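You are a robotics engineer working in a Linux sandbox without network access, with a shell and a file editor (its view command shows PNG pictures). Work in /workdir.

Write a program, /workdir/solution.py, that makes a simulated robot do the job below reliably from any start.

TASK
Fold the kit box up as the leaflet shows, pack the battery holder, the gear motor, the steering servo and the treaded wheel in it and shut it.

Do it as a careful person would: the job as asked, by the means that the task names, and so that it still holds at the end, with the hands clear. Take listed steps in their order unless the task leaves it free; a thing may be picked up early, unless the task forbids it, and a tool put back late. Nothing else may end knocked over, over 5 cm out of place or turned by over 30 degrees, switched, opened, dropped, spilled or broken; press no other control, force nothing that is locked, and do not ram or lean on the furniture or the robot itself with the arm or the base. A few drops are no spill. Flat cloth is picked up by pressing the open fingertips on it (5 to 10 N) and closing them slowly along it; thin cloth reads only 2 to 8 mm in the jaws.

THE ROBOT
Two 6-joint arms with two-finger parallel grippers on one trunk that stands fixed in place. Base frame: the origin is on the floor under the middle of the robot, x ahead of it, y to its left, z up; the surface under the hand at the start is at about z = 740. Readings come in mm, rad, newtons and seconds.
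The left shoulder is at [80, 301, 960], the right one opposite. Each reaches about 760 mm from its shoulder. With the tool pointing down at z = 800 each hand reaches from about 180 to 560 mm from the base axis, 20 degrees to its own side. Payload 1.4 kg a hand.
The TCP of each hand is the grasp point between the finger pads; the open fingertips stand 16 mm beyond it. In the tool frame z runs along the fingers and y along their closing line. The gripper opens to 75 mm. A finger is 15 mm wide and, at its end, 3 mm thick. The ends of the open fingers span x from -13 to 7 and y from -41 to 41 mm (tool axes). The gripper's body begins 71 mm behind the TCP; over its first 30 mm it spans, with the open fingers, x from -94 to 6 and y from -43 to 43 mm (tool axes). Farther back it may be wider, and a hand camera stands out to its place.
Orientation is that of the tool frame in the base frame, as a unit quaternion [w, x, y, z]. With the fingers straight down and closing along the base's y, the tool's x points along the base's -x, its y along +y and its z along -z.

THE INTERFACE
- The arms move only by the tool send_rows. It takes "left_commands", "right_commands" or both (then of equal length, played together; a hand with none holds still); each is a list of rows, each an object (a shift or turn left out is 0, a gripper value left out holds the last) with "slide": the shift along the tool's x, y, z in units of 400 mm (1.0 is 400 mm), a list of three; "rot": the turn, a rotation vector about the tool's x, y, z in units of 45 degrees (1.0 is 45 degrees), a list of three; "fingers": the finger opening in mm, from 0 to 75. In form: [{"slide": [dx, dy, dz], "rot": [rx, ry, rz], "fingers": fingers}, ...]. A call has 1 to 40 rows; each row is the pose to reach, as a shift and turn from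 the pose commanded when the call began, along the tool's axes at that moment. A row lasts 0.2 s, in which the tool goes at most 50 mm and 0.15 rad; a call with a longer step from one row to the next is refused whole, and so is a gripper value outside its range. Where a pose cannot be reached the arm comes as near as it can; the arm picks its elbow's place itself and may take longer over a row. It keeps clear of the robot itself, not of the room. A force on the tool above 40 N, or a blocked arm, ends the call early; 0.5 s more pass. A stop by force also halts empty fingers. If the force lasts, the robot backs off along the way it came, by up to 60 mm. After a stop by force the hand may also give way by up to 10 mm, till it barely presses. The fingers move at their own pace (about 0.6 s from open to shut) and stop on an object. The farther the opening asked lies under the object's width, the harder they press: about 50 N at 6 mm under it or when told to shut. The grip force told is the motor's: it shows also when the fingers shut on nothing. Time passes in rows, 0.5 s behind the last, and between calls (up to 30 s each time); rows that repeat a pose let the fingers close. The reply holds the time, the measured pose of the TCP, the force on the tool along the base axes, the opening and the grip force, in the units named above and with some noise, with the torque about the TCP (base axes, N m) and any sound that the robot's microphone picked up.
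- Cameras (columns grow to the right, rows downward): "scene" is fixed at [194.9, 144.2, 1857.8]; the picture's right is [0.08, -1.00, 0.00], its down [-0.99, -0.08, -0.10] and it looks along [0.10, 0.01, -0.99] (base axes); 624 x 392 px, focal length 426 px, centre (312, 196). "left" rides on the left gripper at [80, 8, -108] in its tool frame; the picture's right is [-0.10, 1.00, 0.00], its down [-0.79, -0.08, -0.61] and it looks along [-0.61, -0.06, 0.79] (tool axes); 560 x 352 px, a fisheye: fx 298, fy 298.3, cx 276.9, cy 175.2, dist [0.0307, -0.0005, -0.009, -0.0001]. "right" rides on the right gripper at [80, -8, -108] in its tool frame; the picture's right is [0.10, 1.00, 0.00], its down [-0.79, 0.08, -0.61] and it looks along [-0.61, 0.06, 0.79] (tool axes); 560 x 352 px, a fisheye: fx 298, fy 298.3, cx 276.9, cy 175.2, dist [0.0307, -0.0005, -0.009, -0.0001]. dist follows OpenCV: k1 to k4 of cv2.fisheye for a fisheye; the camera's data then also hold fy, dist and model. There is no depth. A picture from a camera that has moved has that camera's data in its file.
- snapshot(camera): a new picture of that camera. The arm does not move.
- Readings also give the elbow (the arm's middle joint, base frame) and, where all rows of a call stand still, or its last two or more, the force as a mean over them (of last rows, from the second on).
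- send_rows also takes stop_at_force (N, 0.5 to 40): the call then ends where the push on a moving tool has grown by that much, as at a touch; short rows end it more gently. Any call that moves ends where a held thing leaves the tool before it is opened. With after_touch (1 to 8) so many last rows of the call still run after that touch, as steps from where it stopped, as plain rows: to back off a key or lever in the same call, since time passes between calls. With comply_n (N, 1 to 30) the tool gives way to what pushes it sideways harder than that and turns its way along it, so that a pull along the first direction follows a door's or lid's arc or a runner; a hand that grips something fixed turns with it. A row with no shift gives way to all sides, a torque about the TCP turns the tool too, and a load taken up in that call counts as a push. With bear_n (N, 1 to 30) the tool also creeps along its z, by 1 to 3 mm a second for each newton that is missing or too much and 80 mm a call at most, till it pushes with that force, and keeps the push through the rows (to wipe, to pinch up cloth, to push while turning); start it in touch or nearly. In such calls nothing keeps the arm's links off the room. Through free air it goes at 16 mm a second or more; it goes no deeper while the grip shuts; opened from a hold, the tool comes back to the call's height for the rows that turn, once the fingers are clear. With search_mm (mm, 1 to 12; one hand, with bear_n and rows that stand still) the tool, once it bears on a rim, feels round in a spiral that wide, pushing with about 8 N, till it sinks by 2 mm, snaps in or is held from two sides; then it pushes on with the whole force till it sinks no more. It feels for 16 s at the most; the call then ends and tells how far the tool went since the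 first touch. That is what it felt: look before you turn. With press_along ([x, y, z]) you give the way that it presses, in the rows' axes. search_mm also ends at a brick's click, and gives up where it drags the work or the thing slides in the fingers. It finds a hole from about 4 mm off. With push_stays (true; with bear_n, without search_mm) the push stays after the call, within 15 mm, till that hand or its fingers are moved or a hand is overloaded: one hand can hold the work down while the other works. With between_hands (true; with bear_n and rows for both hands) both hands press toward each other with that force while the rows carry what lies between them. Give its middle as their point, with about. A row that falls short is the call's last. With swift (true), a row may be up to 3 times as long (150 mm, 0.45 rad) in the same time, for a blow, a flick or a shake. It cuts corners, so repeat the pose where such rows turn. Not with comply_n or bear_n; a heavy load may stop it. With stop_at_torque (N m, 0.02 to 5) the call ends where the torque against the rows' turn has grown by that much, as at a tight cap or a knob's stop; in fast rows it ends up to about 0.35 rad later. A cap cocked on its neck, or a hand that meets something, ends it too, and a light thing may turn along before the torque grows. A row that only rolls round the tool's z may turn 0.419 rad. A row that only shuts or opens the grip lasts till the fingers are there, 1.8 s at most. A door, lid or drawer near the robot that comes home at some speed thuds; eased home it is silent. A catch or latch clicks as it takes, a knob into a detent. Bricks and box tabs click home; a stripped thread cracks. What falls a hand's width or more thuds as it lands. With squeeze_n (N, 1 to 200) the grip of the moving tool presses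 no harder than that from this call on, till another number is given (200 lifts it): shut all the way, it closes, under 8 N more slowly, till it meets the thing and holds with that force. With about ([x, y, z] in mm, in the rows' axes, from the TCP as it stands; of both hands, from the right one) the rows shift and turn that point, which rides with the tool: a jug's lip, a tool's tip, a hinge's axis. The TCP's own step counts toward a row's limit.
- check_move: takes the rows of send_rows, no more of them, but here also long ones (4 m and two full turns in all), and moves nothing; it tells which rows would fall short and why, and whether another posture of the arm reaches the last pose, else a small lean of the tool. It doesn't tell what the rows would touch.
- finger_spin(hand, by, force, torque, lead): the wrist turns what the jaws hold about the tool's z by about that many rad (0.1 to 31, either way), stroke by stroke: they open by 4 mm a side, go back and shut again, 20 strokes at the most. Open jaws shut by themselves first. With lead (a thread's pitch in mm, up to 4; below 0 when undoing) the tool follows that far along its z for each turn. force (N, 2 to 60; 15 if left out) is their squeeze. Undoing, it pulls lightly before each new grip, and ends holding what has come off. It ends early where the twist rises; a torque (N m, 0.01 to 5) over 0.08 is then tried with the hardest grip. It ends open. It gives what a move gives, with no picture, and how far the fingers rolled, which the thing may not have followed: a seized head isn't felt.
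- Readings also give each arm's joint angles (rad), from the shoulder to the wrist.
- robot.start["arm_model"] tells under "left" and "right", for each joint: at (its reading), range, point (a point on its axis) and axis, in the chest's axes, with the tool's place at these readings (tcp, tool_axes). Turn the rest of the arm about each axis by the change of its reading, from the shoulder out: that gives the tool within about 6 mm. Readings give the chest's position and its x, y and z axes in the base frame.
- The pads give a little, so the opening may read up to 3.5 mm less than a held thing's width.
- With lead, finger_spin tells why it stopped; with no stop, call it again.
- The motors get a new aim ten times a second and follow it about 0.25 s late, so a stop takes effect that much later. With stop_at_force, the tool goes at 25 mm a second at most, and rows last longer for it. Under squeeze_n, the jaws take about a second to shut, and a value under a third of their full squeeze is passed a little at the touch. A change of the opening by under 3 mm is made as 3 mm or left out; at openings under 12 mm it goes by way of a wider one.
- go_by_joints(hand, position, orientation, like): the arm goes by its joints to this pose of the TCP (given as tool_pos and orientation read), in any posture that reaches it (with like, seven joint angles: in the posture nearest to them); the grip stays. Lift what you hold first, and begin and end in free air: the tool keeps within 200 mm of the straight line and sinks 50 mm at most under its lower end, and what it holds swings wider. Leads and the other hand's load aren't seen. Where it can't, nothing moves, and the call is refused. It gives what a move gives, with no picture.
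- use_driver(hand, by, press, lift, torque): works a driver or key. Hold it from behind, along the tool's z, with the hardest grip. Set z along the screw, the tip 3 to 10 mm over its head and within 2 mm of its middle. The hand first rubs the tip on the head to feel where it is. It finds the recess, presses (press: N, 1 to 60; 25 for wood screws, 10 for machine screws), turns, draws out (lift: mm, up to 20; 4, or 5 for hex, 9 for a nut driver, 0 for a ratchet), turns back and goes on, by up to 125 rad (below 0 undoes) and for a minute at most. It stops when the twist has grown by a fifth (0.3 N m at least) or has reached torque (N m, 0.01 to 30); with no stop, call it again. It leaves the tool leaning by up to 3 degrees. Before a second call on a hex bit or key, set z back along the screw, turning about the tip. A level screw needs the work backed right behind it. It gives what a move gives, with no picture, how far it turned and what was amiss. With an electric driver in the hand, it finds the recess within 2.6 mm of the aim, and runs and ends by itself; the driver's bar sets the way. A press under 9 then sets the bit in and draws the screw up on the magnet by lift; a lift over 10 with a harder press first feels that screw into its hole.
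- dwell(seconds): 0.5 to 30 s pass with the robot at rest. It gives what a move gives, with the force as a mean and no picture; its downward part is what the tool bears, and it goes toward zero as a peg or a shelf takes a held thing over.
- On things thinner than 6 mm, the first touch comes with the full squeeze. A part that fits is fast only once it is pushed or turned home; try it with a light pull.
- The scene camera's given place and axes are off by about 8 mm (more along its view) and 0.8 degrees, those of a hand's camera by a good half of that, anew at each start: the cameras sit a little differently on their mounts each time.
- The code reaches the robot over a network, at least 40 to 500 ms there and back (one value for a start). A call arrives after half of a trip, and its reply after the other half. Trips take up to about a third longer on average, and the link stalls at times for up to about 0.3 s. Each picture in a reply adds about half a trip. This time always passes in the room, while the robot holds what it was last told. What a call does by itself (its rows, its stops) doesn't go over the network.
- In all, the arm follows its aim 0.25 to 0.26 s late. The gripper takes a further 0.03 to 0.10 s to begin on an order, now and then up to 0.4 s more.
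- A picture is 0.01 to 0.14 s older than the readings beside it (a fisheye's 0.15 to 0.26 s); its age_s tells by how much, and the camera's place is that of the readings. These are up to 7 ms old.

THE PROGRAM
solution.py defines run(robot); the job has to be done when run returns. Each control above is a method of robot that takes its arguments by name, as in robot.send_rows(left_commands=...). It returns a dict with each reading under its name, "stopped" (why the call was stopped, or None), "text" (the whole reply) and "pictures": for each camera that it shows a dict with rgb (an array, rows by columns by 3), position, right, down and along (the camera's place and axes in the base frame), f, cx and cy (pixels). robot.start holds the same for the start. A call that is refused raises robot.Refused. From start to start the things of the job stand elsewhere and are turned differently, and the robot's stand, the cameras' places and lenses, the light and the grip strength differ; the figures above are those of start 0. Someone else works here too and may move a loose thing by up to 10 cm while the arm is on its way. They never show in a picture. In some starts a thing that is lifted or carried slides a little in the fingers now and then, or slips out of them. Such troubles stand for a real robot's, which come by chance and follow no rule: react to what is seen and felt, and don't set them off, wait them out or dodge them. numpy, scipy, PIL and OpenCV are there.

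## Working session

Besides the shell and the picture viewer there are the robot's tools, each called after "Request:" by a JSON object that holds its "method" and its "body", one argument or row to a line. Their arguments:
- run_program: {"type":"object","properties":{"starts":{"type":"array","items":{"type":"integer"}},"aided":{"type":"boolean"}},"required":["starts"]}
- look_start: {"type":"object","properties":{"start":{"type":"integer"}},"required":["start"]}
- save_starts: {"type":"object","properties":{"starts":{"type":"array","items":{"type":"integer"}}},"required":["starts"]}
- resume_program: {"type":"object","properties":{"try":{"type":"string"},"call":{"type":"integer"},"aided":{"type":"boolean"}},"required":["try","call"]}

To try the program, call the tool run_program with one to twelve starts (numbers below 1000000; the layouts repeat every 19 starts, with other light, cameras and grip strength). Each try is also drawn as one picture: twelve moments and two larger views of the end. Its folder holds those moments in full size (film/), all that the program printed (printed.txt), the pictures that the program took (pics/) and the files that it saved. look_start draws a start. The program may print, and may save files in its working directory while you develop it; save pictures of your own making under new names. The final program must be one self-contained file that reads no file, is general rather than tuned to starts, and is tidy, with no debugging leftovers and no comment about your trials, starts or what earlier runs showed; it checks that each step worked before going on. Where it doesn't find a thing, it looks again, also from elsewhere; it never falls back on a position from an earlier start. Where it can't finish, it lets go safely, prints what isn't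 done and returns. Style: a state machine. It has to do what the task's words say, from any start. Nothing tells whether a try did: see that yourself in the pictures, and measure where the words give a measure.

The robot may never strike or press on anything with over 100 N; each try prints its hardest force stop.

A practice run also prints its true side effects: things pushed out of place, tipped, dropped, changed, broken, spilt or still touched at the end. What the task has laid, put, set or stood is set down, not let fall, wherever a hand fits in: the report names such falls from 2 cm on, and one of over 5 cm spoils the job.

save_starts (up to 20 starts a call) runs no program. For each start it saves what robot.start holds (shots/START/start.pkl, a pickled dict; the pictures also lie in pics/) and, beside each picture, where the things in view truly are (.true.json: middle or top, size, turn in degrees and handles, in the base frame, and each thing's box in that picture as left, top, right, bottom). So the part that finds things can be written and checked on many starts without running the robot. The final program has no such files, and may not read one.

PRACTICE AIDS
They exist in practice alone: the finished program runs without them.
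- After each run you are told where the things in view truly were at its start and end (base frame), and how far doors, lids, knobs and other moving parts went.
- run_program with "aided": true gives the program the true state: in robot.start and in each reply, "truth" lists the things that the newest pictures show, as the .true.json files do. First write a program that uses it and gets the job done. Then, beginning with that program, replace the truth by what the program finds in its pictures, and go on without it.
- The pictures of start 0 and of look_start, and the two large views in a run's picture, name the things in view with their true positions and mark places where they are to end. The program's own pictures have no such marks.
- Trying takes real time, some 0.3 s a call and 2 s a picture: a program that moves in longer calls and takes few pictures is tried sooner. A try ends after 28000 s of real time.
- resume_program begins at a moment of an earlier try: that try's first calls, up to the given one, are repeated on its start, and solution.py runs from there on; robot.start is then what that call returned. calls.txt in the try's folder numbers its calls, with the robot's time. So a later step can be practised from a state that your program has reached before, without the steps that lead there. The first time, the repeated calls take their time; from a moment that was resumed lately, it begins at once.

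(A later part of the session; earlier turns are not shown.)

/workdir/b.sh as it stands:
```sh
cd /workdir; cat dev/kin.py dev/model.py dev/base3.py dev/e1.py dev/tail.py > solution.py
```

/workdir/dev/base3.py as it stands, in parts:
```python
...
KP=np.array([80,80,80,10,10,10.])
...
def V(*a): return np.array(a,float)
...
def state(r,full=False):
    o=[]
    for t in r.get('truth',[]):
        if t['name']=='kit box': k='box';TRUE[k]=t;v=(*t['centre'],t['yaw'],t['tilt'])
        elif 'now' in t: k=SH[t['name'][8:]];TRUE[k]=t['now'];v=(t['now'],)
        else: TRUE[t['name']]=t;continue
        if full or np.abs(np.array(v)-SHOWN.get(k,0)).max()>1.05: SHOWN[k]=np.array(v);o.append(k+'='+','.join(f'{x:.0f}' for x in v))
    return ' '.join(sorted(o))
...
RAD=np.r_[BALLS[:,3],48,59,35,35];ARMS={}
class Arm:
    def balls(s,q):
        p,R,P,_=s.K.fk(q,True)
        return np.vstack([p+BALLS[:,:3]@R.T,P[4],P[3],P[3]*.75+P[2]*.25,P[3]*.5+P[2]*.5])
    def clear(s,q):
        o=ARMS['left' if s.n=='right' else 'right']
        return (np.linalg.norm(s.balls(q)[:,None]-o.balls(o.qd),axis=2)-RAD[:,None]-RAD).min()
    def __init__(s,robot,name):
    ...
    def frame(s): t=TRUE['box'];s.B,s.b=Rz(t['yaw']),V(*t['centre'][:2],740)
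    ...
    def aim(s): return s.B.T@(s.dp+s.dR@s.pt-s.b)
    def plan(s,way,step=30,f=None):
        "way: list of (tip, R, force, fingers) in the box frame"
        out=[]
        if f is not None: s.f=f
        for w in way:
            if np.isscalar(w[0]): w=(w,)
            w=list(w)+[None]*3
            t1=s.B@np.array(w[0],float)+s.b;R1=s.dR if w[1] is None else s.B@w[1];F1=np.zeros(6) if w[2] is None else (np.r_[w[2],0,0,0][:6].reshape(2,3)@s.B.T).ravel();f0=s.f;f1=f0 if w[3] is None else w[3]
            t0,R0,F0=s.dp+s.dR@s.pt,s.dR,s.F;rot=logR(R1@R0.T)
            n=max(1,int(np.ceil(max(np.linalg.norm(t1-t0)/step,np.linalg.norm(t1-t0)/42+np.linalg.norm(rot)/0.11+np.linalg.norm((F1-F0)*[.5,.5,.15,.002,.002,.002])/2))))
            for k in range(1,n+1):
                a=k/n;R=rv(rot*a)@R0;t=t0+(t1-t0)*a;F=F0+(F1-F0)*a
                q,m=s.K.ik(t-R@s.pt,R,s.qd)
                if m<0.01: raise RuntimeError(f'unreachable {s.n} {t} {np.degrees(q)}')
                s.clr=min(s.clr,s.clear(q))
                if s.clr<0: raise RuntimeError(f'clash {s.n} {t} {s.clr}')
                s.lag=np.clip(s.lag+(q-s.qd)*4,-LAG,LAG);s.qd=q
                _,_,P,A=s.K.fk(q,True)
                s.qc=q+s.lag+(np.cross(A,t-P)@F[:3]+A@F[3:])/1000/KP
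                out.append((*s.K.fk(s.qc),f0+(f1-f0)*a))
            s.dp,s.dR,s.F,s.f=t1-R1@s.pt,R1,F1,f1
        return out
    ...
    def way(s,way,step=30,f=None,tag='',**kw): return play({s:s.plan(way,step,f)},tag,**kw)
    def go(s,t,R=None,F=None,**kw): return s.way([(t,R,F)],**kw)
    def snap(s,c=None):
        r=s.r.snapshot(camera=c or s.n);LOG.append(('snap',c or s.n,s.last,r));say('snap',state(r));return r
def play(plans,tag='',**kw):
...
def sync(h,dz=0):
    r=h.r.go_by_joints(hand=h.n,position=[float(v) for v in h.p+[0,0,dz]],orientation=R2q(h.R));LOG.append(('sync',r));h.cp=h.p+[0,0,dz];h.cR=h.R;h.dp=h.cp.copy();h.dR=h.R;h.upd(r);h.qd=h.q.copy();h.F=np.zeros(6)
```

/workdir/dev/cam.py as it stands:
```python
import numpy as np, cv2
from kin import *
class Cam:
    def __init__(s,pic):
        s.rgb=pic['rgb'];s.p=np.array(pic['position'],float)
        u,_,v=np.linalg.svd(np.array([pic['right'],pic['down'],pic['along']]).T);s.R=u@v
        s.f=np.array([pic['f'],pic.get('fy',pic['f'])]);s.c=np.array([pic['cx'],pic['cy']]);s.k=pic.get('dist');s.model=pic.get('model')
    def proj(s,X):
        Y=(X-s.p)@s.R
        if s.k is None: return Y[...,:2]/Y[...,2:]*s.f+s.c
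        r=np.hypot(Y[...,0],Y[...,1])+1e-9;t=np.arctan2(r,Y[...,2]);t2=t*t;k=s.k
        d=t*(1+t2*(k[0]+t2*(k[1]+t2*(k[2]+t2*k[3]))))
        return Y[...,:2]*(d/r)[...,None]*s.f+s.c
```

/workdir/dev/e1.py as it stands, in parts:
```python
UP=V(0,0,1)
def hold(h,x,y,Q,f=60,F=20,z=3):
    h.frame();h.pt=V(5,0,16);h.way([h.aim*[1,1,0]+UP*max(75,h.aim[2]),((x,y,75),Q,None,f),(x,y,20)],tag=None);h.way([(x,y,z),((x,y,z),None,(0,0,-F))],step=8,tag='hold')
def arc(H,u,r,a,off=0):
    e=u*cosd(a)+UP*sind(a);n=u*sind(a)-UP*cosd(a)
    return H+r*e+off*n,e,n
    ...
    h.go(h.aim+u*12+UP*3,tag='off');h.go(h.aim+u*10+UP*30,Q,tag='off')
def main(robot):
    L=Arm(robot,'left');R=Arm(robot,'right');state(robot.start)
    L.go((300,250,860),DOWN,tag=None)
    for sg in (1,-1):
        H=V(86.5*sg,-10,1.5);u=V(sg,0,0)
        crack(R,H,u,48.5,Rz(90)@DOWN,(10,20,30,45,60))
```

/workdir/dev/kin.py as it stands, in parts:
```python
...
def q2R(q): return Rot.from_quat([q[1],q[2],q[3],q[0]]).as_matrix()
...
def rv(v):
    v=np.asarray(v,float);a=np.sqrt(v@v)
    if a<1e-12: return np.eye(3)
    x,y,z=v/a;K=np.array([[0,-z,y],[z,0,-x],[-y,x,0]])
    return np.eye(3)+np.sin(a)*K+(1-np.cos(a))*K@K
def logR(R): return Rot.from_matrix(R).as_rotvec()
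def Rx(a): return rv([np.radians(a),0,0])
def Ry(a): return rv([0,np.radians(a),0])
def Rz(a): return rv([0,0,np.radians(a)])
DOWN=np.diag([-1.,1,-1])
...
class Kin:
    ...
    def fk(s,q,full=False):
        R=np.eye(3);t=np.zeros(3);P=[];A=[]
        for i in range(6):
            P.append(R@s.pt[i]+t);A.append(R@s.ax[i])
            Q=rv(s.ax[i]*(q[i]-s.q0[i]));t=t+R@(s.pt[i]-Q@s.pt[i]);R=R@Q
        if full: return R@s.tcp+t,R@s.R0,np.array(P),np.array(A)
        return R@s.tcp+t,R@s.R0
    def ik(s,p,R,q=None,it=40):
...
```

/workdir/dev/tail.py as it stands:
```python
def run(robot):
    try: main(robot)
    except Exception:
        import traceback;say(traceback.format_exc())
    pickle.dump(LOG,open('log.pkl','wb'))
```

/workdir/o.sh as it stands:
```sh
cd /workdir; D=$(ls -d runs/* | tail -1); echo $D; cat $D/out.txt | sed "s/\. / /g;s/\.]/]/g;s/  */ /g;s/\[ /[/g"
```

Request:
{"method": "run_program", "body": {
  "starts": [3],
  "aided": true
}}

```text
start 3: the program ran to its end; ended at 51 s after 25 calls; force stops 0; side effects: none; picture: runs/021_start3/film.png
truly, at the start (base frame, mm): kit box middle [357.0, -132.0, 741.0], turned -9.0 degrees; battery holder middle [438.0, -417.0, 749.0], turned 53.0 degrees; kit box inside top [357.0, -130.0, 743.0], turned -9.0 degrees; gear motor middle [441.0, 262.0, 749.0], turned -70.0 degrees; steering servo middle [284.0, 199.0, 749.0], turned -140.0 degrees; treaded wheel middle [612.0, -343.0, 749.0], turned 178.0 degrees; kit box left lid wing middle [291.0, 91.0, 741.0], turned to 0.0 degrees (shut 90.0, open 0.0); kit box left back ear middle [265.0, -11.0, 741.0], turned to 0.0 degrees (shut 90.0, open 0.0); kit box lid middle [390.0, 72.0, 741.0], turned to 0.0 degrees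 (shut 90.0, open 0.0); kit box back wall middle [374.0, -27.0, 741.0], turned to -0.0 degrees (shut 90.0, open 0.0); kit box lid flap middle [405.0, 167.0, 741.0], turned to 0.0 degrees (shut 90.0, open 0.0); kit box left side middle [248.0, -114.0, 741.0], turned to 0.0 degrees (shut 90.0, open 0.0); kit box right lid wing middle [489.0, 59.0, 741.0], turned to 0.0 degrees (shut 90.0, open 0.0); kit box right back ear middle [483.0, -45.0, 741.0], turned to 0.0 degrees (shut 90.0, open 0.0); kit box right side middle [466.0, -149.0, 741.0], turned to 0.0 degrees (shut 90.0, open 0.0); kit box left front ear middle [231.0, -220.0, 741.0], turned to -0.0 degrees (shut 90.0, open 0.0)
truly, at the end (base frame, mm): kit box middle [355.0, -133.0, 742.0], turned -9.0 degrees; battery holder middle [438.0, -417.0, 749.0], turned 53.0 degrees; kit box inside top [355.0, -131.0, 743.0], turned -9.0 degrees; gear motor middle [441.0, 262.0, 749.0], turned -70.0 degrees; steering servo middle [284.0, 199.0, 749.0], turned -140.0 degrees; treaded wheel middle [612.0, -343.0, 749.0], turned 178.0 degrees; kit box left side middle [247.0, -117.0, 751.0], turned to 22.1 degrees (shut 90.0, open 0.0); kit box left front ear middle [231.0, -223.0, 751.0], turned to 0.1 degrees (shut 90.0, open 0.0); kit box left back ear middle [263.0, -13.0, 751.0], turned to 0.0 degrees (shut 90.0, open 0.0); kit box front wall middle [339.0, -237.0, 742.0], turned to 0.1 degrees (shut 90.0, open 0.0); kit box back wall middle [371.0, -28.0, 742.0], turned to -0.0 degrees (shut 90.0, open 0.0); kit box lid flap middle [401.0, 166.0, 741.0], turned to 0.0 degrees (shut 90.0, open 0.0); kit box wall top middle [335.0, -265.0, 742.0], turned to -0.0 degrees (shut 90.0, open 0.0); kit box inner wall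 middle [331.0, -291.0, 742.0], turned to -0.0 degrees (shut 90.0, open 0.0); kit box left lid wing middle [287.0, 89.0, 742.0], turned to 0.0 degrees (shut 90.0, open 0.0); kit box right side middle [464.0, -150.0, 742.0], turned to 0.1 degrees (shut 90.0, open 0.0)
truly, parts that move: kit box left lid wing turns from 90 (shut) to 0 (open) degrees: 0 at the start, 0 to 0 on the way, 0 at the end; kit box left back ear turns from 90 (shut) to 0 (open) degrees: 0 at the start, 0 to 0 on the way, 0 at the end; kit box lid turns from 90 (shut) to 0 (open) degrees: 0 at the start, 0 to 0 on the way, 0 at the end; kit box back wall turns from 90 (shut) to 0 (open) degrees: -0 at the start, -0 to -0 on the way, -0 at the end; kit box lid flap turns from 90 (shut) to 0 (open) degrees: 0 at the start, 0 to 0 on the way, 0 at the end; kit box left side turns from 90 (shut) to 0 (open) degrees: 0 at the start, 0 to 51.5 on the way, 22.1 at the end; kit box right lid wing turns from 90 (shut) to 0 (open) degrees: 0 at the start, 0 to 0 on the way, 0 at the end; kit box right back ear turns from 90 (shut) to 0 (open) degrees: 0 at the start, 0 to 0.1 on the way, 0.1 at the end
```

```bash
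cd /workdir && sh o.sh | cut -c1-200 | grep -v '^ '
```

```text
runs/021_start3
#2 r over [102 -10 12] e [-2 0 -4] [0.1 0.1 0.2] F [-0.3 0 2.2] o75 
#3 r down [102 -10 2] e [-4 1 -2] [0.3 0.9 0.7] F [0.1 -0.1 -21 ] o75 
#4 r settle [98 -9 -0] e [-2 -1 -1] [-0.3 0.7 0.3] F [0.1 0 -22.5] o75 
#5 r squeeze [98 -9 -0] e [-3 -0 -1] [-0.2 1 0.3] F [0.3 -0.1 -22.8] o70 
#6 r 10 [95 -9 3] e [-2 -1 -0] [-0.6 -0.4 -0.2] F [3.9 0.1 -19.5] o55 
#7 r 20 [94 -9 7] e [-8 -1 -4] [-0.6 0.5 -0.4] F [4 -0.3 -18.8] o40 box=360,-132,741,-9,0 
#8 r 30 [92 -9 11] e [-12 -2 -8] [-0.3 1.5 -0.5] F [3.6 -0.5 -17.5] o24 box=362,-132,741,-9,0 
#9 r 45 [89 -9 16] e [-16 -2 -18] [0.3 2.7 -0.3] F [1.6 -1.1 -14.6] box=365,-133,741,-9,0 
#10 r 60 [84 -9 20] e [-15 -2 -23] [1.4 3.8 0.4] F [-2.4 -1.2 -10 ] box=363,-133,741,-9,0 
#11 r open [84 -9 20] e [7 -2 -0] [0.9 -1 -0.6] F [-4.5 0.9 -14.5] o74 box=360,-131,741,-9,0 
#12 r off [96 -9 23] e [1 -2 2] [-0.6 -0.6 -0.1] F [0 0.2 -1.1] o75 
#13 r off [106 -9 53] e [-1 -1 -1] [-0.1 0.1 -0.2] F [-0.1 0.2 1.1] o75 
#14 r over [-103 -10 12] e [-2 -0 -1] [-0.2 0.2 0.2] F [0 -0.1 0.6] o75 
#15 r down [-103 -10 2] e [-4 -1 -0] [-0.1 0.9 0.2] F [0.4 -0.2 -22.3] o75 
#16 r settle [-107 -11 1] e [-1 0 -0] [-0.1 0.4 0.2] F [0.1 -0.1 -22.7] o75 
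#17 r squeeze [-107 -11 1] e [-4 -0 -1] [-0.2 0.8 -0 ] F [0.5 -0.4 -23 ] o58 box=354,-131,741,-10,0 
#18 r 10 [-111 -11 5] e [-1 -0 1] [-0.3 0.4 -0.2] F [-4.4 0.2 -24.1] o58 Ls=10 
#19 r 20 [-110 -11 9] e [-0 1 2] [-0.2 0.4 -0.2] F [-4.6 0.2 -24 ] o57 Ls=20 
#20 r 30 [-108 -11 13] e [-0 2 3] [-0 0.5 -0.4] F [-4.5 0.2 -23.6] o56 Ls=30 
#21 r 45 [-104 -11 18] e [-1 3 3] [0.4 0.9 -0.7] F [-3.8 -0.1 -22.4] o52 Ls=43 
#22 r 60 [-100 -11 22] e [-5 3 3] [0.4 1.9 -1.7] F [-2.4 -0.7 -21.1] o45 Ls=52 
#23 r open [-100 -11 22] e [-13 4 14] [-0.3 4.2 -2.4] F [-1.2 -1.5 -24 ] o73 Ls=22 
#24 r off [-112 -11 25] e [-10 2 15] [-1.1 2.9 -1.8] F [0.4 -1.2 -3.5] o74 box=351,-132,741,-10,0 
#25 r off [-122 -11 55] e [0 -0 -0] [-0 -0 0] F [-0.1 0 0.4] o75 box=355,-133,742,-9,0 
```

```bash
cd /workdir
python3 - <<'E'
s=open('/workdir/dev/e1.py').read()
s=s[:s.index('def main')]+'''def overfold(h,H,u,l,Q,a0,angs,Ft=2.5,N=5):
    h.frame();h.pt=V(6,0,16)-3*(Q.T@u)
    d=min(12,l*sind(a0)-5)
    def at(a):
        t,e,n=arc(H,u,l,a,1.5);t=t-d*UP+d*.2*u if a<101 else arc(H,u,l-d,a,1.5)[0]
        return t,None,-N*e*np.interp(a,[35,80,130,170],[1,.2,.2,0])-n*Ft*np.clip((a-a0)/25,0,1)
    p=at(a0)[0]
    h.way([h.aim*[1,1,0]+UP*max(75,h.aim[2]),(p+u*12+UP*65,Q,None,0),p+u*12],tag='by',squeeze_n=200)
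    h.way([p,at(a0)],step=5,tag='edge');b=a0
    for a1 in angs:
        h.way([at(a) for a in np.linspace(b,a1,int(abs(a1-b)/7)+2)[1:]],tag=a1);b=a1
    h.go(h.aim,F=-12*UP,tag='press')
    h.way([at(a)[0] for a in np.arange(170,85,-10)],tag='back');h.way([h.aim+u*15,h.aim+u*15+UP*40],tag='off')
def main(robot):
    L=Arm(robot,'left');R=Arm(robot,'right');state(robot.start);sync(L);sync(R,10)
    R.frame();R.go((-140,-80,80),tag=None)
    sg=-1
    hold(L,30,50,Rz(-90)@Ry(-35)@DOWN,f=50)
    overfold(R,V(86.5*sg,-60,1.5),V(sg,0,0),48.5,Rx(15)@Rz(90)@DOWN,22,(35,50,65,80,95,110,130,150,165,178))
'''
open('/workdir/dev/e1.py','w').write(s)
E
sh b.sh; sed -i 's/^G\[.run.\](Rb())/rb=Rb()\nif len(sys.argv)>2:\n    import glob;l=[x[-1] for x in pickle.load(open(glob.glob(f"\/workdir\/runs\/{sys.argv[2]}*\/log.pkl")[0],"rb")) if "left_tool_pos" in x[-1]][-1];st.update(l);rb=Rb()\nG["run"](rb)/' dev/dry.py; python3 dev/dry.py 3 021
```

```text
Traceback (most recent call last):
AssertionError: step
```

Request:
{"method": "resume_program", "body": {
  "try": "021_start3",
  "call": 25,
  "aided": true
}}

```text
start 3: the program ran to its end; ended at 54 s after 3 calls; force stops 0; side effects: none; picture: runs/022_start3/film.png
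truly, at the start (base frame, mm): kit box middle [357.0, -132.0, 741.0], turned -9.0 degrees; battery holder middle [438.0, -417.0, 749.0], turned 53.0 degrees; kit box inside top [357.0, -130.0, 743.0], turned -9.0 degrees; gear motor middle [441.0, 262.0, 749.0], turned -70.0 degrees; steering servo middle [284.0, 199.0, 749.0], turned -140.0 degrees; treaded wheel middle [612.0, -343.0, 749.0], turned 178.0 degrees; kit box left lid wing middle [291.0, 91.0, 741.0], turned to 0.0 degrees (shut 90.0, open 0.0); kit box left back ear middle [265.0, -11.0, 741.0], turned to 0.0 degrees (shut 90.0, open 0.0); kit box lid middle [390.0, 72.0, 741.0], turned to 0.0 degrees (shut 90.0, open 0.0); kit box back wall middle [374.0, -27.0, 741.0], turned to -0.0 degrees (shut 90.0, open 0.0); kit box lid flap middle [405.0, 167.0, 741.0], turned to 0.0 degrees (shut 90.0, open 0.0); kit box left side middle [248.0, -114.0, 741.0], turned to 0.0 degrees (shut 90.0, open 0.0); kit box right lid wing middle [489.0, 59.0, 741.0], turned to 0.0 degrees (shut 90.0, open 0.0); kit box right back ear middle [483.0, -45.0, 741.0], turned to 0.0 degrees (shut 90.0, open 0.0); kit box right side middle [466.0, -149.0, 741.0], turned to 0.0 degrees (shut 90.0, open 0.0); kit box left front ear middle [231.0, -220.0, 741.0], turned to -0.0 degrees (shut 90.0, open 0.0)
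truly, at the end (base frame, mm): kit box middle [355.0, -133.0, 742.0], turned -9.0 degrees; battery holder middle [438.0, -417.0, 749.0], turned 53.0 degrees; kit box inside top [355.0, -131.0, 743.0], turned -9.0 degrees; gear motor middle [441.0, 262.0, 749.0], turned -70.0 degrees; steering servo middle [284.0, 199.0, 749.0], turned -140.0 degrees; treaded wheel middle [612.0, -343.0, 749.0], turned 178.0 degrees; kit box left side middle [247.0, -117.0, 751.0], turned to 22.1 degrees (shut 90.0, open 0.0); kit box left front ear middle [231.0, -223.0, 751.0], turned to 0.1 degrees (shut 90.0, open 0.0); kit box front wall middle [339.0, -237.0, 742.0], turned to 0.1 degrees (shut 90.0, open 0.0); kit box left back ear middle [263.0, -13.0, 751.0], turned to 0.0 degrees (shut 90.0, open 0.0); kit box wall top middle [335.0, -265.0, 742.0], turned to -0.0 degrees (shut 90.0, open 0.0); kit box lid flap middle [401.0, 166.0, 741.0], turned to 0.0 degrees (shut 90.0, open 0.0); kit box inner wall middle [331.0, -291.0, 742.0], turned to -0.0 degrees (shut 90.0, open 0.0); kit box left lid wing middle [287.0, 89.0, 742.0], turned to 0.0 degrees (shut 90.0, open 0.0); kit box back wall middle [371.0, -28.0, 742.0], turned to -0.0 degrees (shut 90.0, open 0.0); kit box lid middle [386.0, 71.0, 741.0], turned to 0.0 degrees (shut 90.0, open 0.0)
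truly, parts that move: kit box left lid wing turns from 90 (shut) to 0 (open) degrees: 0 at the start, 0 to 0 on the way, 0 at the end; kit box left back ear turns from 90 (shut) to 0 (open) degrees: 0 at the start, 0 to 0 on the way, 0 at the end; kit box lid turns from 90 (shut) to 0 (open) degrees: 0 at the start, 0 to 0 on the way, 0 at the end; kit box back wall turns from 90 (shut) to 0 (open) degrees: -0 at the start, -0 to -0 on the way, -0 at the end; kit box lid flap turns from 90 (shut) to 0 (open) degrees: 0 at the start, 0 to 0 on the way, 0 at the end; kit box left side turns from 90 (shut) to 0 (open) degrees: 0 at the start, 0 to 51.5 on the way, 22.1 at the end; kit box right lid wing turns from 90 (shut) to 0 (open) degrees: 0 at the start, 0 to 0 on the way, 0 at the end; kit box right back ear turns from 90 (shut) to 0 (open) degrees: 0 at the start, 0 to 0.1 on the way, 0.1 at the end
```

```bash
cd /workdir && sh o.sh | cut -c1-200 | grep -v '^ '
```

```text
runs/022_start3
#3 r None [-140 -80 80] e [9 27 -6] [0 -0 -0.2] F [1.1 -4.9 -17.4] o75 ["right hand out of reach, approached as far as the arm can: row 2 (row 2: the arm would meet the robot's body; short by 5.0 mm a
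Traceback (most recent call last):
RuntimeError: reach
```

```bash
cd /workdir && python3 - <<'E'
s=open('dev/base3.py').read()
s=s.replace("        return (np.linalg.norm(s.balls(q)[:,None]-o.balls(o.qd),axis=2)-RAD[:,None]-RAD).min()","""        C=s.balls(q)
        return min((np.linalg.norm(C[:,None]-o.balls(o.qd),axis=2)-RAD[:,None]-RAD).min(),(np.hypot(np.maximum(C[:,0]-165,0),np.maximum(abs(C[:,2]-900)-12,0))-RAD)[:10].min())""")
s=s.replace("""                s.qc=q+s.lag+(np.cross(A,t-P)@F[:3]+A@F[3:])/1000/KP
                out.append((*s.K.fk(s.qc),f0+(f1-f0)*a))""","""                qc=q+s.lag+(np.cross(A,t-P)@F[:3]+A@F[3:])/1000/KP
                (p0,Q0),(p1,Q1)=s.K.fk(s.qc),s.K.fk(qc);j=int(max(np.linalg.norm(p1-p0)/45,np.linalg.norm(logR(Q1@Q0.T))/.135))+1
                out+=[(*s.K.fk(s.qc+(qc-s.qc)*(i+1)/j),f0+(f1-f0)*a) for i in range(j)];s.qc=qc""")
s=s.replace("h.qd=h.q.copy();h.F","h.qd=h.q.copy();h.qc=h.q.copy();h.F")
open('dev/base3.py','w').write(s)
E
sed -i 's/R.go((-140,-80,80),tag=None)/R.go((-110,-80,60),f=0,tag=None)/; s/h.way(\[h.aim\*\[1,1,0\]+UP\*max(75,h.aim\[2\]),(p+u\*12+UP\*65,Q,None,0),p+u\*12\]/h.way([(p+u*9+UP*25,Q,None,0),p+u*9]/' dev/e1.py; sh b.sh;  python3 dev/dry.py 3 021
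```

```text
#5 l hold [30. 50.  3.] e [0. 0. 0.] [0. 0. 0.] F [ -0.   0. -20.] o50    
Traceback (most recent call last):
RuntimeError: clash right [ 212.  -177.4  778.5] -6.480232919203889
```

```bash
cd /workdir && sed -i 's/C\[:,0\]-165/C[:,0]-152/' dev/base3.py; sh b.sh;  python3 dev/dry.py 3 021
```

```text
#5 l hold [30. 50.  3.] e [0. 0. 0.] [0. 0. 0.] F [ -0.   0. -20.] o50    
Traceback (most recent call last):
RuntimeError: clash right [ 203.9 -169.8  771.3] -0.03554432104259675
```

```bash
cd /workdir && sed -i 's/48.5,Rx(15)@Rz(90)/48.5,Ry(5)@Rx(15)@Rz(90)/; s/Ft=2.5,N=5/Ft=3,N=7/' dev/e1.py; sh b.sh;  python3 dev/dry.py 3 021
```

```text
dry ok #6 r by [-143.  -60.    6.] e clr8   | #7 r edge [-134.  -60.    6.] clr24   | #15 r 150 [-56. -60.  21.] e [clr21   | #16 r 165 [-52. -60.  12.] e [clr19   | #17 r 178 [-50. -60.   4.] e [clr19   | #18 r press [-50. -60.   4.] eclr20   | #19 r back [-90. -60.  38.] e clr19  
```

Request:
{"method": "resume_program", "body": {
  "try": "021_start3",
  "call": 25,
  "aided": true
}}

```text
start 3: the program ran to its end; ended at 83 s after 20 calls; force stops 0; side effects: kit box is still touched; picture: runs/023_start3/film.png
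truly, at the start (base frame, mm): kit box middle [357.0, -132.0, 741.0], turned -9.0 degrees; battery holder middle [438.0, -417.0, 749.0], turned 53.0 degrees; kit box inside top [357.0, -130.0, 743.0], turned -9.0 degrees; gear motor middle [441.0, 262.0, 749.0], turned -70.0 degrees; steering servo middle [284.0, 199.0, 749.0], turned -140.0 degrees; treaded wheel middle [612.0, -343.0, 749.0], turned 178.0 degrees; kit box left lid wing middle [291.0, 91.0, 741.0], turned to 0.0 degrees (shut 90.0, open 0.0); kit box left back ear middle [265.0, -11.0, 741.0], turned to 0.0 degrees (shut 90.0, open 0.0); kit box lid middle [390.0, 72.0, 741.0], turned to 0.0 degrees (shut 90.0, open 0.0); kit box back wall middle [374.0, -27.0, 741.0], turned to -0.0 degrees (shut 90.0, open 0.0); kit box lid flap middle [405.0, 167.0, 741.0], turned to 0.0 degrees (shut 90.0, open 0.0); kit box left side middle [248.0, -114.0, 741.0], turned to 0.0 degrees (shut 90.0, open 0.0); kit box right lid wing middle [489.0, 59.0, 741.0], turned to 0.0 degrees (shut 90.0, open 0.0); kit box right back ear middle [483.0, -45.0, 741.0], turned to 0.0 degrees (shut 90.0, open 0.0); kit box right side middle [466.0, -149.0, 741.0], turned to 0.0 degrees (shut 90.0, open 0.0); kit box left front ear middle [231.0, -220.0, 741.0], turned to -0.0 degrees (shut 90.0, open 0.0)
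truly, at the end (base frame, mm): kit box middle [362.0, -140.0, 741.0], turned -5.0 degrees; battery holder middle [438.0, -417.0, 749.0], turned 53.0 degrees; kit box inside top [362.0, -138.0, 743.0], turned -5.0 degrees; gear motor middle [441.0, 262.0, 749.0], turned -70.0 degrees; steering servo middle [284.0, 199.0, 749.0], turned -140.0 degrees; treaded wheel middle [612.0, -343.0, 749.0], turned 178.0 degrees; kit box back wall middle [372.0, -34.0, 742.0], turned to 0.1 degrees (shut 90.0, open 0.0); kit box right back ear middle [481.0, -45.0, 742.0], turned to 0.1 degrees (shut 90.0, open 0.0); kit box left side middle [254.0, -130.0, 751.0], turned to 23.0 degrees (shut 90.0, open 0.0); kit box right side middle [472.0, -150.0, 742.0], turned to 0.1 degrees (shut 90.0, open 0.0); kit box left front ear middle [244.0, -237.0, 751.0], turned to 0.1 degrees (shut 90.0, open 0.0); kit box lid middle [381.0, 66.0, 742.0], turned to -0.1 degrees (shut 90.0, open 0.0); kit box left back ear middle [263.0, -25.0, 751.0], turned to 0.0 degrees (shut 90.0, open 0.0); kit box right lid wing middle [481.0, 60.0, 742.0], turned to 0.0 degrees (shut 90.0, open 0.0); kit box front wall middle [352.0, -245.0, 742.0], turned to 0.0 degrees (shut 90.0, open 0.0); kit box wall top middle [350.0, -272.0, 742.0], turned to -0.0 degrees (shut 90.0, open 0.0)
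truly, parts that move: kit box left lid wing turns from 90 (shut) to 0 (open) degrees: 0 at the start, 0 to 0 on the way, 0 at the end; kit box left back ear turns from 90 (shut) to 0 (open) degrees: 0 at the start, 0 to 0 on the way, 0 at the end; kit box lid turns from 90 (shut) to 0 (open) degrees: 0 at the start, -0.1 to 0 on the way, -0.1 at the end; kit box back wall turns from 90 (shut) to 0 (open) degrees: -0 at the start, -0 to 0.1 on the way, 0.1 at the end; kit box lid flap turns from 90 (shut) to 0 (open) degrees: 0 at the start, 0 to 0 on the way, 0 at the end; kit box left side turns from 90 (shut) to 0 (open) degrees: 0 at the start, 0 to 48.1 on the way, 23 at the end; kit box right lid wing turns from 90 (shut) to 0 (open) degrees: 0 at the start, 0 to 0 on the way, 0 at the end; kit box right back ear turns from 90 (shut) to 0 (open) degrees: 0 at the start, 0 to 0.1 on the way, 0.1 at the end
```

```bash
cd /workdir && sh o.sh | cut -c1-200 | grep -v '^ '
```

```text
runs/023_start3
#5 l hold [30 50 3] e [-5 3 2] [1 0.5 -0.5] F [0.4 -0.6 -19.9] o49 
#6 r by [-143 -60 6] e [-3 -5 -2] [-0.3 0.6 -0.2] F [0.2 -0.1 4 ] clr9 
#7 r edge [-134 -60 6] e [3 -1 -1] [-0.5 -0.6 0.2] F [5.8 0.3 -1.6] clr25 
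#8 r 35 [-129 -60 16] e [5 -3 -2] [-0.5 -1.1 -0.2] F [5.5 0.3 0.2] Ls=34 box=357,-135,741,-8,0 
#9 r 50 [-121 -60 26] e [5 -4 -1] [-0.7 -1.8 -0.4] F [4.1 0.4 2.9] Ls=48 
#10 r 65 [-111 -60 33] e [0 -7 -0] [-1.3 -0.5 -0.2] F [3.5 1 -0 ] box=360,-138,741,-6,0 
#11 r 80 [-99 -60 37] e [17 7 2] [1.4 -3.6 0.3] F [1 -0.4 0.3] Ls=23 box=362,-139,741,-5,0 
#12 r 95 [-86 -60 38] e [19 6 1] [1.1 -3.9 0.1] F [0.4 -0.2 0.2] 
#13 r 110 [-75 -60 36] e [14 3 0] [0.4 -3.2 0 ] F [0.2 -0 0.6] 
#14 r 130 [-64 -60 30] e [9 1 -2] [0 -1.9 0.2] F [-0.1 0 0.5] 
#15 r 150 [-56 -60 21] e [5 -1 -3] [-0.3 -1 -0 ] F [-0.2 0 0.9] clr21 
#16 r 165 [-52 -60 12] e [3 -1 -3] [-0.5 -0.4 0.2] F [0 0.3 -1.9] clr20 
#17 r 178 [-50 -60 4] e [1 -1 -3] [-0.2 -0.1 -0 ] F [-0.2 0 -1.5] clr20 
#18 r press [-50 -60 4] e [1 -1 -3] [-0.4 -0.1 0.1] F [-0.4 0.1 -10.1] clr20 
#19 r back [-90 -60 38] e [-1 1 -0] [-0.1 0.1 0.2] F [0.1 -0 -0.3] clr20 
#20 r off [-105 -60 78] e [1 1 1] [0 0 0.2] F [0.1 0.2 -2 ] 
```

```bash
cd /workdir
python3 -c "
import cv2,numpy as np
I=[cv2.resize(cv2.imread(f'shots/{s}/pics/000_left.png')[::-1,::-1],None,fx=.5,fy=.5,interpolation=cv2.INTER_AREA) for s in range(19)];I.append(I[0]*0)
cv2.imwrite('view/a.png',np.vstack([np.hstack(I[i:i+5]) for i in range(0,20,5)]))"
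```

```text
(no output)
```

View /workdir/view/a.png

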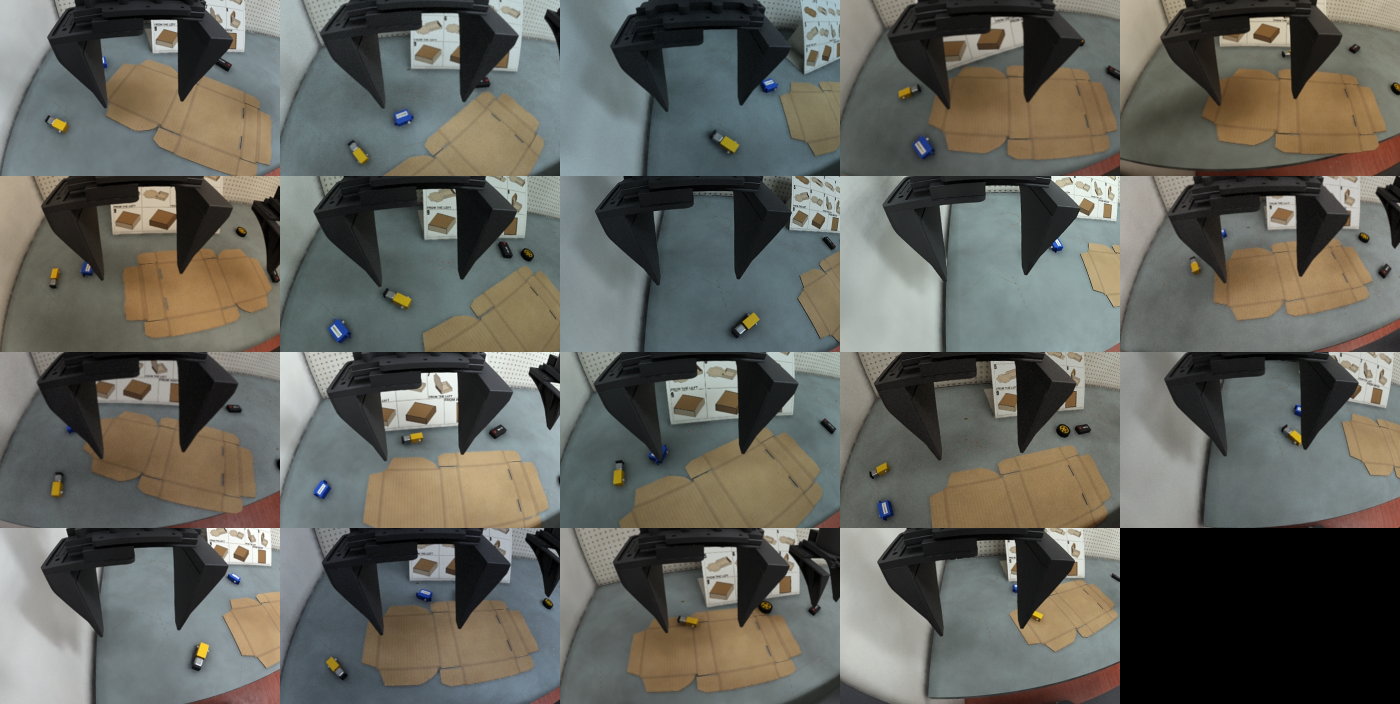

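```bash
cd /workdir && cat > dev/t8.py <<'E'
import sys;sys.path.insert(0,'dev')
from cam import *
import pickle
rows=[]
for s,n in ((3,'left'),(8,'left'),(16,'left'),(11,'right')):
    st=pickle.load(open(f'shots/{s}/start.pkl','rb'));c=Cam(st['pictures'][n]);R=q2R(st[n+'_orientation']);p=np.array(st[n+'_tool_pos'])
    print((R.T@(c.p-p)).round(1),(R.T@c.R).T.round(3).tolist())
    row=[]
    for sg in (-1,1):
        u=c.proj(p+np.array([[7,37.5*sg,16],[7,40.5*sg,16],[-5,37.5*sg,16],[7,37.5*sg,0]])@R.T);u0=u[0].round().astype(int)-[28,20]
        im=cv2.resize((255*(c.rgb[u0[1]:u0[1]+56,u0[0]:u0[0]+56,::-1]/255)**.6).astype('u1'),None,fx=6,fy=6,interpolation=cv2.INTER_CUBIC)
        for v in u: cv2.circle(im,tuple(((v-u0+.5)*6).astype(int)),3,(0,0,255),-1)
        row.append(im)
    rows.append(np.vstack(row))
cv2.imwrite('view/a.png',np.hstack(rows))
E
python3 dev/t8.py
```

```text
[  78.9    6.6 -107.3] [[-0.099, 0.995, -0.001], [-0.787, -0.079, -0.612], [-0.609, -0.059, 0.791]]
[  78.6    7.1 -107.1] [[-0.098, 0.995, 0.002], [-0.788, -0.076, -0.611], [-0.608, -0.061, 0.791]]
[  78.6    8.3 -107.4] [[-0.095, 0.995, 0.001], [-0.789, -0.075, -0.61], [-0.608, -0.059, 0.792]]
[  80.6   -7.4 -108.1] [[0.098, 0.995, 0.001], [-0.787, 0.078, -0.612], [-0.609, 0.06, 0.791]]
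```

View /workdir/view/a.png

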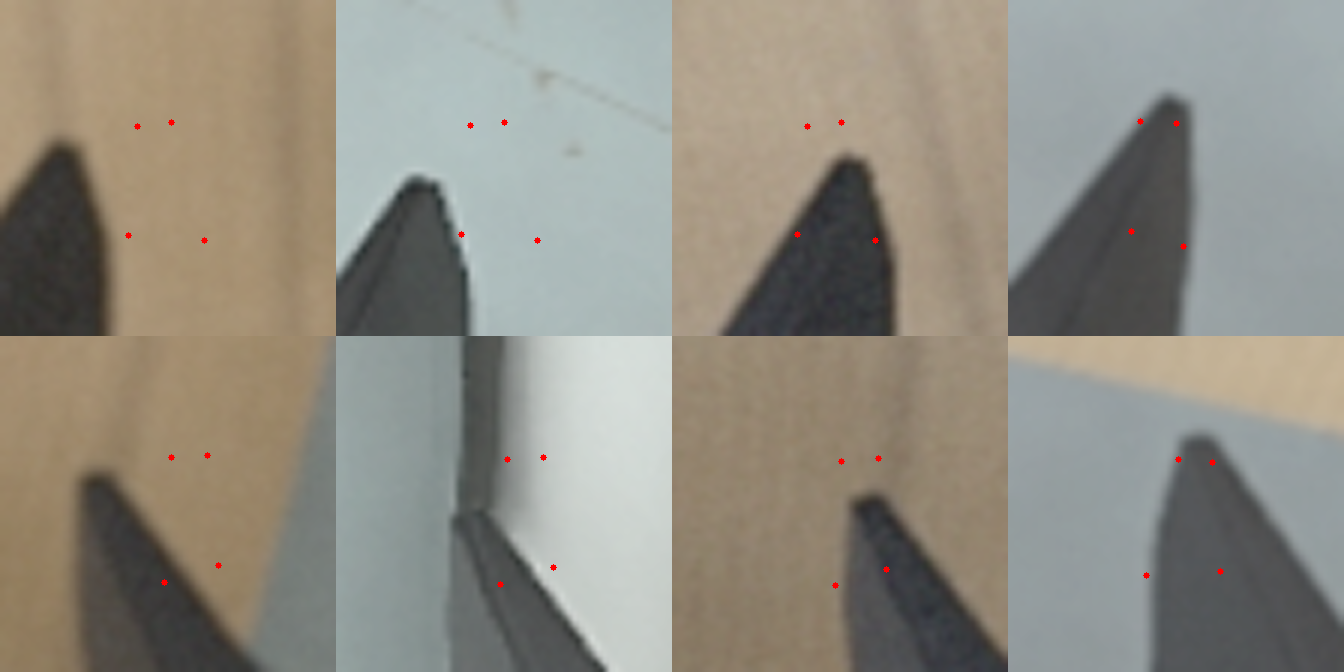

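```bash
cd /workdir && cat > dev/t9.py <<'E'
import sys;sys.path.insert(0,'dev')
from cam import *
import pickle
from scipy.optimize import least_squares
np.set_printoptions(suppress=True,precision=1,linewidth=150)
def tip(c,u,inner):
    k=4;u0=u.round().astype(int)-[40,40];g=cv2.GaussianBlur(c.rgb.astype('f4').mean(2),(0,0),.6)[u0[1]:u0[1]+100,u0[0]:u0[0]+80]
    g=cv2.resize(g,None,fx=k,fy=k,interpolation=cv2.INTER_CUBIC)
    th=(np.median(g[:25*k])+np.percentile(g[-10*k:],15))/2
    for it in range(2):
        n,lab=cv2.connectedComponents((g<th).astype('u1'));l=np.bincount(lab[-1],minlength=2)[1:].argmax()+1;y,x=np.nonzero(lab==l);t=y.min();cx=x[y<t+2*k].mean()
        th=(np.median(g[max(t-5*k,0):max(t-2*k,1),max(int(cx)-8,0):int(cx)+8])+g[t+5*k,int(cx)])/2
    return u0+(np.array([cx,t])+[.5,0])/k-.5
O=[]
for s in range(19):
  for n in ('left','right'):
    st=pickle.load(open(f'shots/{s}/start.pkl','rb'));c=Cam(st['pictures'][n]);R=q2R(st[n+'_orientation']);p=np.array(st[n+'_tool_pos'])
    c.p=R.T@(c.p-p);c.R=R.T@c.R;p0,R0=c.p,c.R
    X=np.array([[7,-38.8,16],[7,38.8,16]]);U=np.array([tip(c,u,0) for u in c.proj(X)])
    def f(x):
        c.p=p0+x[:3];c.R=rv(np.radians(x[3:]))@R0
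        return np.r_[(c.proj(X)-U).ravel()/.4,x[:3]/4,x[3:]/.4]
    o=least_squares(f,np.zeros(6));O.append(np.r_[o.x,o.cost,p0])
O=np.array(O);ok=O[:,6]<8;print(O[~ok]);print(ok.sum(),O[ok].mean(0),O[ok].std(0));print(np.corrcoef(O[ok][:,0],O[ok][:,7])[0,1])
E
python3 dev/t9.py
```

```text
[[ -14.5    3.4    6.8   -5.9   -0.2   11.7  658.1   78.6    7.1 -107.1]
 [  -8.    -0.1    8.9   -1.2   -0.1    2.    24.8   80.6    6.7 -106.9]
 [ -11.8   -5.4    7.2   -3.9   -0.2    7.7  294.    79.5    8.6 -107.2]]
35 [   0.3    0.6    1.9   -0.     0.     0.     1.6   79.9   -0.6 -107.7] [3.4 2.7 4.3 0.1 0.1 0.2 1.2 0.8 7.8 0.5]
-0.05627889897634194
```

```bash
cd /workdir && cp dev/e1.py dev/e_crack.py
cat > dev/e1.py <<'E'
UP=V(0,0,1)
def main(robot):
    L=Arm(robot,'left');R=Arm(robot,'right');state(robot.start);rng=np.random.default_rng(1)
    L.go((280,380,900),DOWN,tag=None)
    for h,sg in ((R,-1),(L,1)):
        h.frame();n=0
        while n<22:
            Q=Rx(-sg*rng.uniform(-5,25))@Ry(rng.uniform(-35,30))@Rz(-sg*rng.uniform(-30,110))@DOWN
            t=V(rng.uniform(-90,130),rng.uniform(-120,100)+(sg>0)*130,rng.uniform(35,120))
            keep=dict(h.__dict__)
            try: P=h.plan([(t,Q)],f=75);assert h.clr>35 and h.K.ik(h.dp,h.dR,h.qd)[1]>.08
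            except Exception: h.__dict__.update(keep);continue
            play({h:P},None);h.snap();n+=1
        h.B=np.eye(3);h.b=V(0,0,0);h.go((280,380*sg,900),DOWN,tag=None)
E
sh b.sh; python3 dev/dry.py 3
```

```text
dry ok 
```

Request:
{"method": "run_program", "body": {
  "starts": [3,9],
  "aided": true
}}

```text
start 3: the program ran to its end; ended at 144 s after 91 calls; force stops 0; side effects: none; picture: runs/024_start3/film.png
truly, at the start (base frame, mm): kit box middle [357.0, -132.0, 741.0], turned -9.0 degrees; battery holder middle [438.0, -417.0, 749.0], turned 53.0 degrees; kit box inside top [357.0, -130.0, 743.0], turned -9.0 degrees; gear motor middle [441.0, 262.0, 749.0], turned -70.0 degrees; steering servo middle [284.0, 199.0, 749.0], turned -140.0 degrees; treaded wheel middle [612.0, -343.0, 749.0], turned 178.0 degrees; kit box left lid wing middle [291.0, 91.0, 741.0], turned to 0.0 degrees (shut 90.0, open 0.0); kit box left back ear middle [265.0, -11.0, 741.0], turned to 0.0 degrees (shut 90.0, open 0.0); kit box lid middle [390.0, 72.0, 741.0], turned to 0.0 degrees (shut 90.0, open 0.0); kit box back wall middle [374.0, -27.0, 741.0], turned to -0.0 degrees (shut 90.0, open 0.0); kit box lid flap middle [405.0, 167.0, 741.0], turned to 0.0 degrees (shut 90.0, open 0.0); kit box left side middle [248.0, -114.0, 741.0], turned to 0.0 degrees (shut 90.0, open 0.0); kit box right lid wing middle [489.0, 59.0, 741.0], turned to 0.0 degrees (shut 90.0, open 0.0); kit box right back ear middle [483.0, -45.0, 741.0], turned to 0.0 degrees (shut 90.0, open 0.0); kit box right side middle [466.0, -149.0, 741.0], turned to 0.0 degrees (shut 90.0, open 0.0); kit box left front ear middle [231.0, -220.0, 741.0], turned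 to -0.0 degrees (shut 90.0, open 0.0)
truly, at the end (base frame, mm): kit box middle [357.0, -132.0, 741.0], turned -9.0 degrees; battery holder middle [438.0, -417.0, 749.0], turned 53.0 degrees; kit box inside top [357.0, -130.0, 743.0], turned -9.0 degrees; gear motor middle [441.0, 262.0, 749.0], turned -70.0 degrees; steering servo middle [284.0, 199.0, 749.0], turned -140.0 degrees; treaded wheel middle [612.0, -343.0, 749.0], turned 178.0 degrees; kit box inner wall middle [332.0, -290.0, 741.0], turned to 0.0 degrees (shut 90.0, open 0.0); kit box wall top middle [336.0, -263.0, 741.0], turned to -0.0 degrees (shut 90.0, open 0.0); kit box front wall middle [340.0, -236.0, 741.0], turned to -0.0 degrees (shut 90.0, open 0.0); kit box left front ear middle [231.0, -220.0, 741.0], turned to -0.0 degrees (shut 90.0, open 0.0); kit box right front ear middle [449.0, -255.0, 741.0], turned to -0.0 degrees (shut 90.0, open 0.0); kit box lid flap middle [405.0, 167.0, 741.0], turned to 0.0 degrees (shut 90.0, open 0.0); kit box left side middle [248.0, -114.0, 741.0], turned to 0.0 degrees (shut 90.0, open 0.0); kit box left lid wing middle [291.0, 91.0, 741.0], turned to 0.0 degrees (shut 90.0, open 0.0); kit box right side middle [466.0, -149.0, 741.0], turned to 0.0 degrees (shut 90.0, open 0.0); kit box lid middle [390.0, 72.0, 741.0], turned to 0.0 degrees (shut 90.0, open 0.0)
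truly, parts that move: kit box left lid wing turns from 90 (shut) to 0 (open) degrees: 0 at the start, 0 to 0 on the way, 0 at the end; kit box left back ear turns from 90 (shut) to 0 (open) degrees: 0 at the start, 0 to 0 on the way, 0 at the end; kit box lid turns from 90 (shut) to 0 (open) degrees: 0 at the start, 0 to 0 on the way, 0 at the end; kit box back wall turns from 90 (shut) to 0 (open) degrees: -0 at the start, -0 to -0 on the way, -0 at the end; kit box lid flap turns from 90 (shut) to 0 (open) degrees: 0 at the start, 0 to 0 on the way, 0 at the end; kit box left side turns from 90 (shut) to 0 (open) degrees: 0 at the start, 0 to 0 on the way, 0 at the end; kit box right lid wing turns from 90 (shut) to 0 (open) degrees: 0 at the start, 0 to 0 on the way, 0 at the end; kit box right back ear turns from 90 (shut) to 0 (open) degrees: 0 at the start, 0 to 0 on the way, 0 at the end

start 9: the program ran to its end; ended at 167 s after 91 calls; force stops 0; side effects: none; picture: runs/024_start9/film.png
truly, at the start (base frame, mm): kit box middle [418.0, -112.0, 742.0], turned 1.0 degrees; battery holder middle [367.0, -378.0, 749.0], turned 114.0 degrees; kit box inside top [418.0, -110.0, 743.0], turned 1.0 degrees; gear motor middle [481.0, 283.0, 749.0], turned 23.0 degrees; steering servo middle [623.0, 207.0, 749.0], turned 88.0 degrees; treaded wheel middle [544.0, -383.0, 749.0], turned -37.0 degrees; kit box left front ear middle [310.0, -221.0, 742.0], turned to 0.0 degrees (shut 90.0, open 0.0); kit box wall top middle [421.0, -245.0, 742.0], turned to 0.0 degrees (shut 90.0, open 0.0); kit box front wall middle [420.0, -218.0, 742.0], turned to 0.0 degrees (shut 90.0, open 0.0); kit box inner wall middle [422.0, -272.0, 742.0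], turned to 0.0 degrees (shut 90.0, open 0.0); kit box left side middle [308.0, -114.0, 742.0], turned to -0.0 degrees (shut 90.0, open 0.0); kit box left lid wing middle [314.0, 96.0, 741.0], turned to 0.0 degrees (shut 90.0, open 0.0); kit box left back ear middle [306.0, -9.0, 742.0], turned to -0.0 degrees (shut 90.0, open 0.0); kit box lid middle [415.0, 94.0, 741.0], turned to 0.1 degrees (shut 90.0, open 0.0); kit box right front ear middle [531.0, -217.0, 742.0], turned to 0.0 degrees (shut 90.0, open 0.0); kit box back wall middle [416.0, -6.0, 742.0], turned to -0.1 degrees (shut 90.0, open 0.0)
truly, at the end (base frame, mm): kit box middle [418.0, -112.0, 742.0], turned 1.0 degrees; battery holder middle [367.0, -378.0, 749.0], turned 114.0 degrees; kit box inside top [418.0, -110.0, 743.0], turned 1.0 degrees; gear motor middle [481.0, 283.0, 749.0], turned 23.0 degrees; steering servo middle [623.0, 207.0, 749.0], turned 88.0 degrees; treaded wheel middle [544.0, -383.0, 749.0], turned -37.0 degrees; kit box left front ear middle [310.0, -221.0, 742.0], turned to 0.0 degrees (shut 90.0, open 0.0); kit box inner wall middle [422.0, -272.0, 742.0], turned to 0.0 degrees (shut 90.0, open 0.0); kit box wall top middle [421.0, -245.0, 742.0], turned to 0.0 degrees (shut 90.0, open 0.0); kit box front wall middle [420.0, -218.0, 742.0], turned to 0.0 degrees (shut 90.0, open 0.0); kit box lid flap middle [413.0, 190.0, 741.0], turned to -0.0 degrees (shut 90.0, open 0.0); kit box left side middle [308.0, -114.0, 742.0], turned to -0.0 degrees (shut 90.0, open 0.0); kit box left lid wing middle [314.0, 96.0, 741.0], turned to 0.0 degrees (shut 90.0, open 0.0); kit box right front ear middle [531.0, -217.0, 742.0], turned to 0.0 degrees (shut 90.0, open 0.0);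 kit box lid middle [415.0, 94.0, 741.0], turned to 0.1 degrees (shut 90.0, open 0.0); kit box right lid wing middle [515.0, 99.0, 741.0], turned to 0.0 degrees (shut 90.0, open 0.0)
truly, parts that move: kit box left front ear turns from 90 (shut) to 0 (open) degrees: 0 at the start, 0 to 0 on the way, 0 at the end; kit box wall top turns from 90 (shut) to 0 (open) degrees: 0 at the start, 0 to 0 on the way, 0 at the end; kit box front wall turns from 90 (shut) to 0 (open) degrees: 0 at the start, 0 to 0 on the way, 0 at the end; kit box inner wall turns from 90 (shut) to 0 (open) degrees: 0 at the start, 0 to 0 on the way, 0 at the end; kit box left side turns from 90 (shut) to 0 (open) degrees: -0 at the start, -0 to -0 on the way, -0 at the end; kit box left lid wing turns from 90 (shut) to 0 (open) degrees: 0 at the start, 0 to 0 on the way, 0 at the end; kit box left back ear turns from 90 (shut) to 0 (open) degrees: -0 at the start, -0 to -0 on the way, -0 at the end; kit box lid turns from 90 (shut) to 0 (open) degrees: 0.1 at the start, 0.1 to 0.1 on the way, 0.1 at the end
```

```bash
cd /workdir && sh o.sh | grep -v snap | cut -c1-200 | tail -5; ls runs | tail -3
```

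```text
runs/024_start9
023_start3
024_start3
024_start9
```

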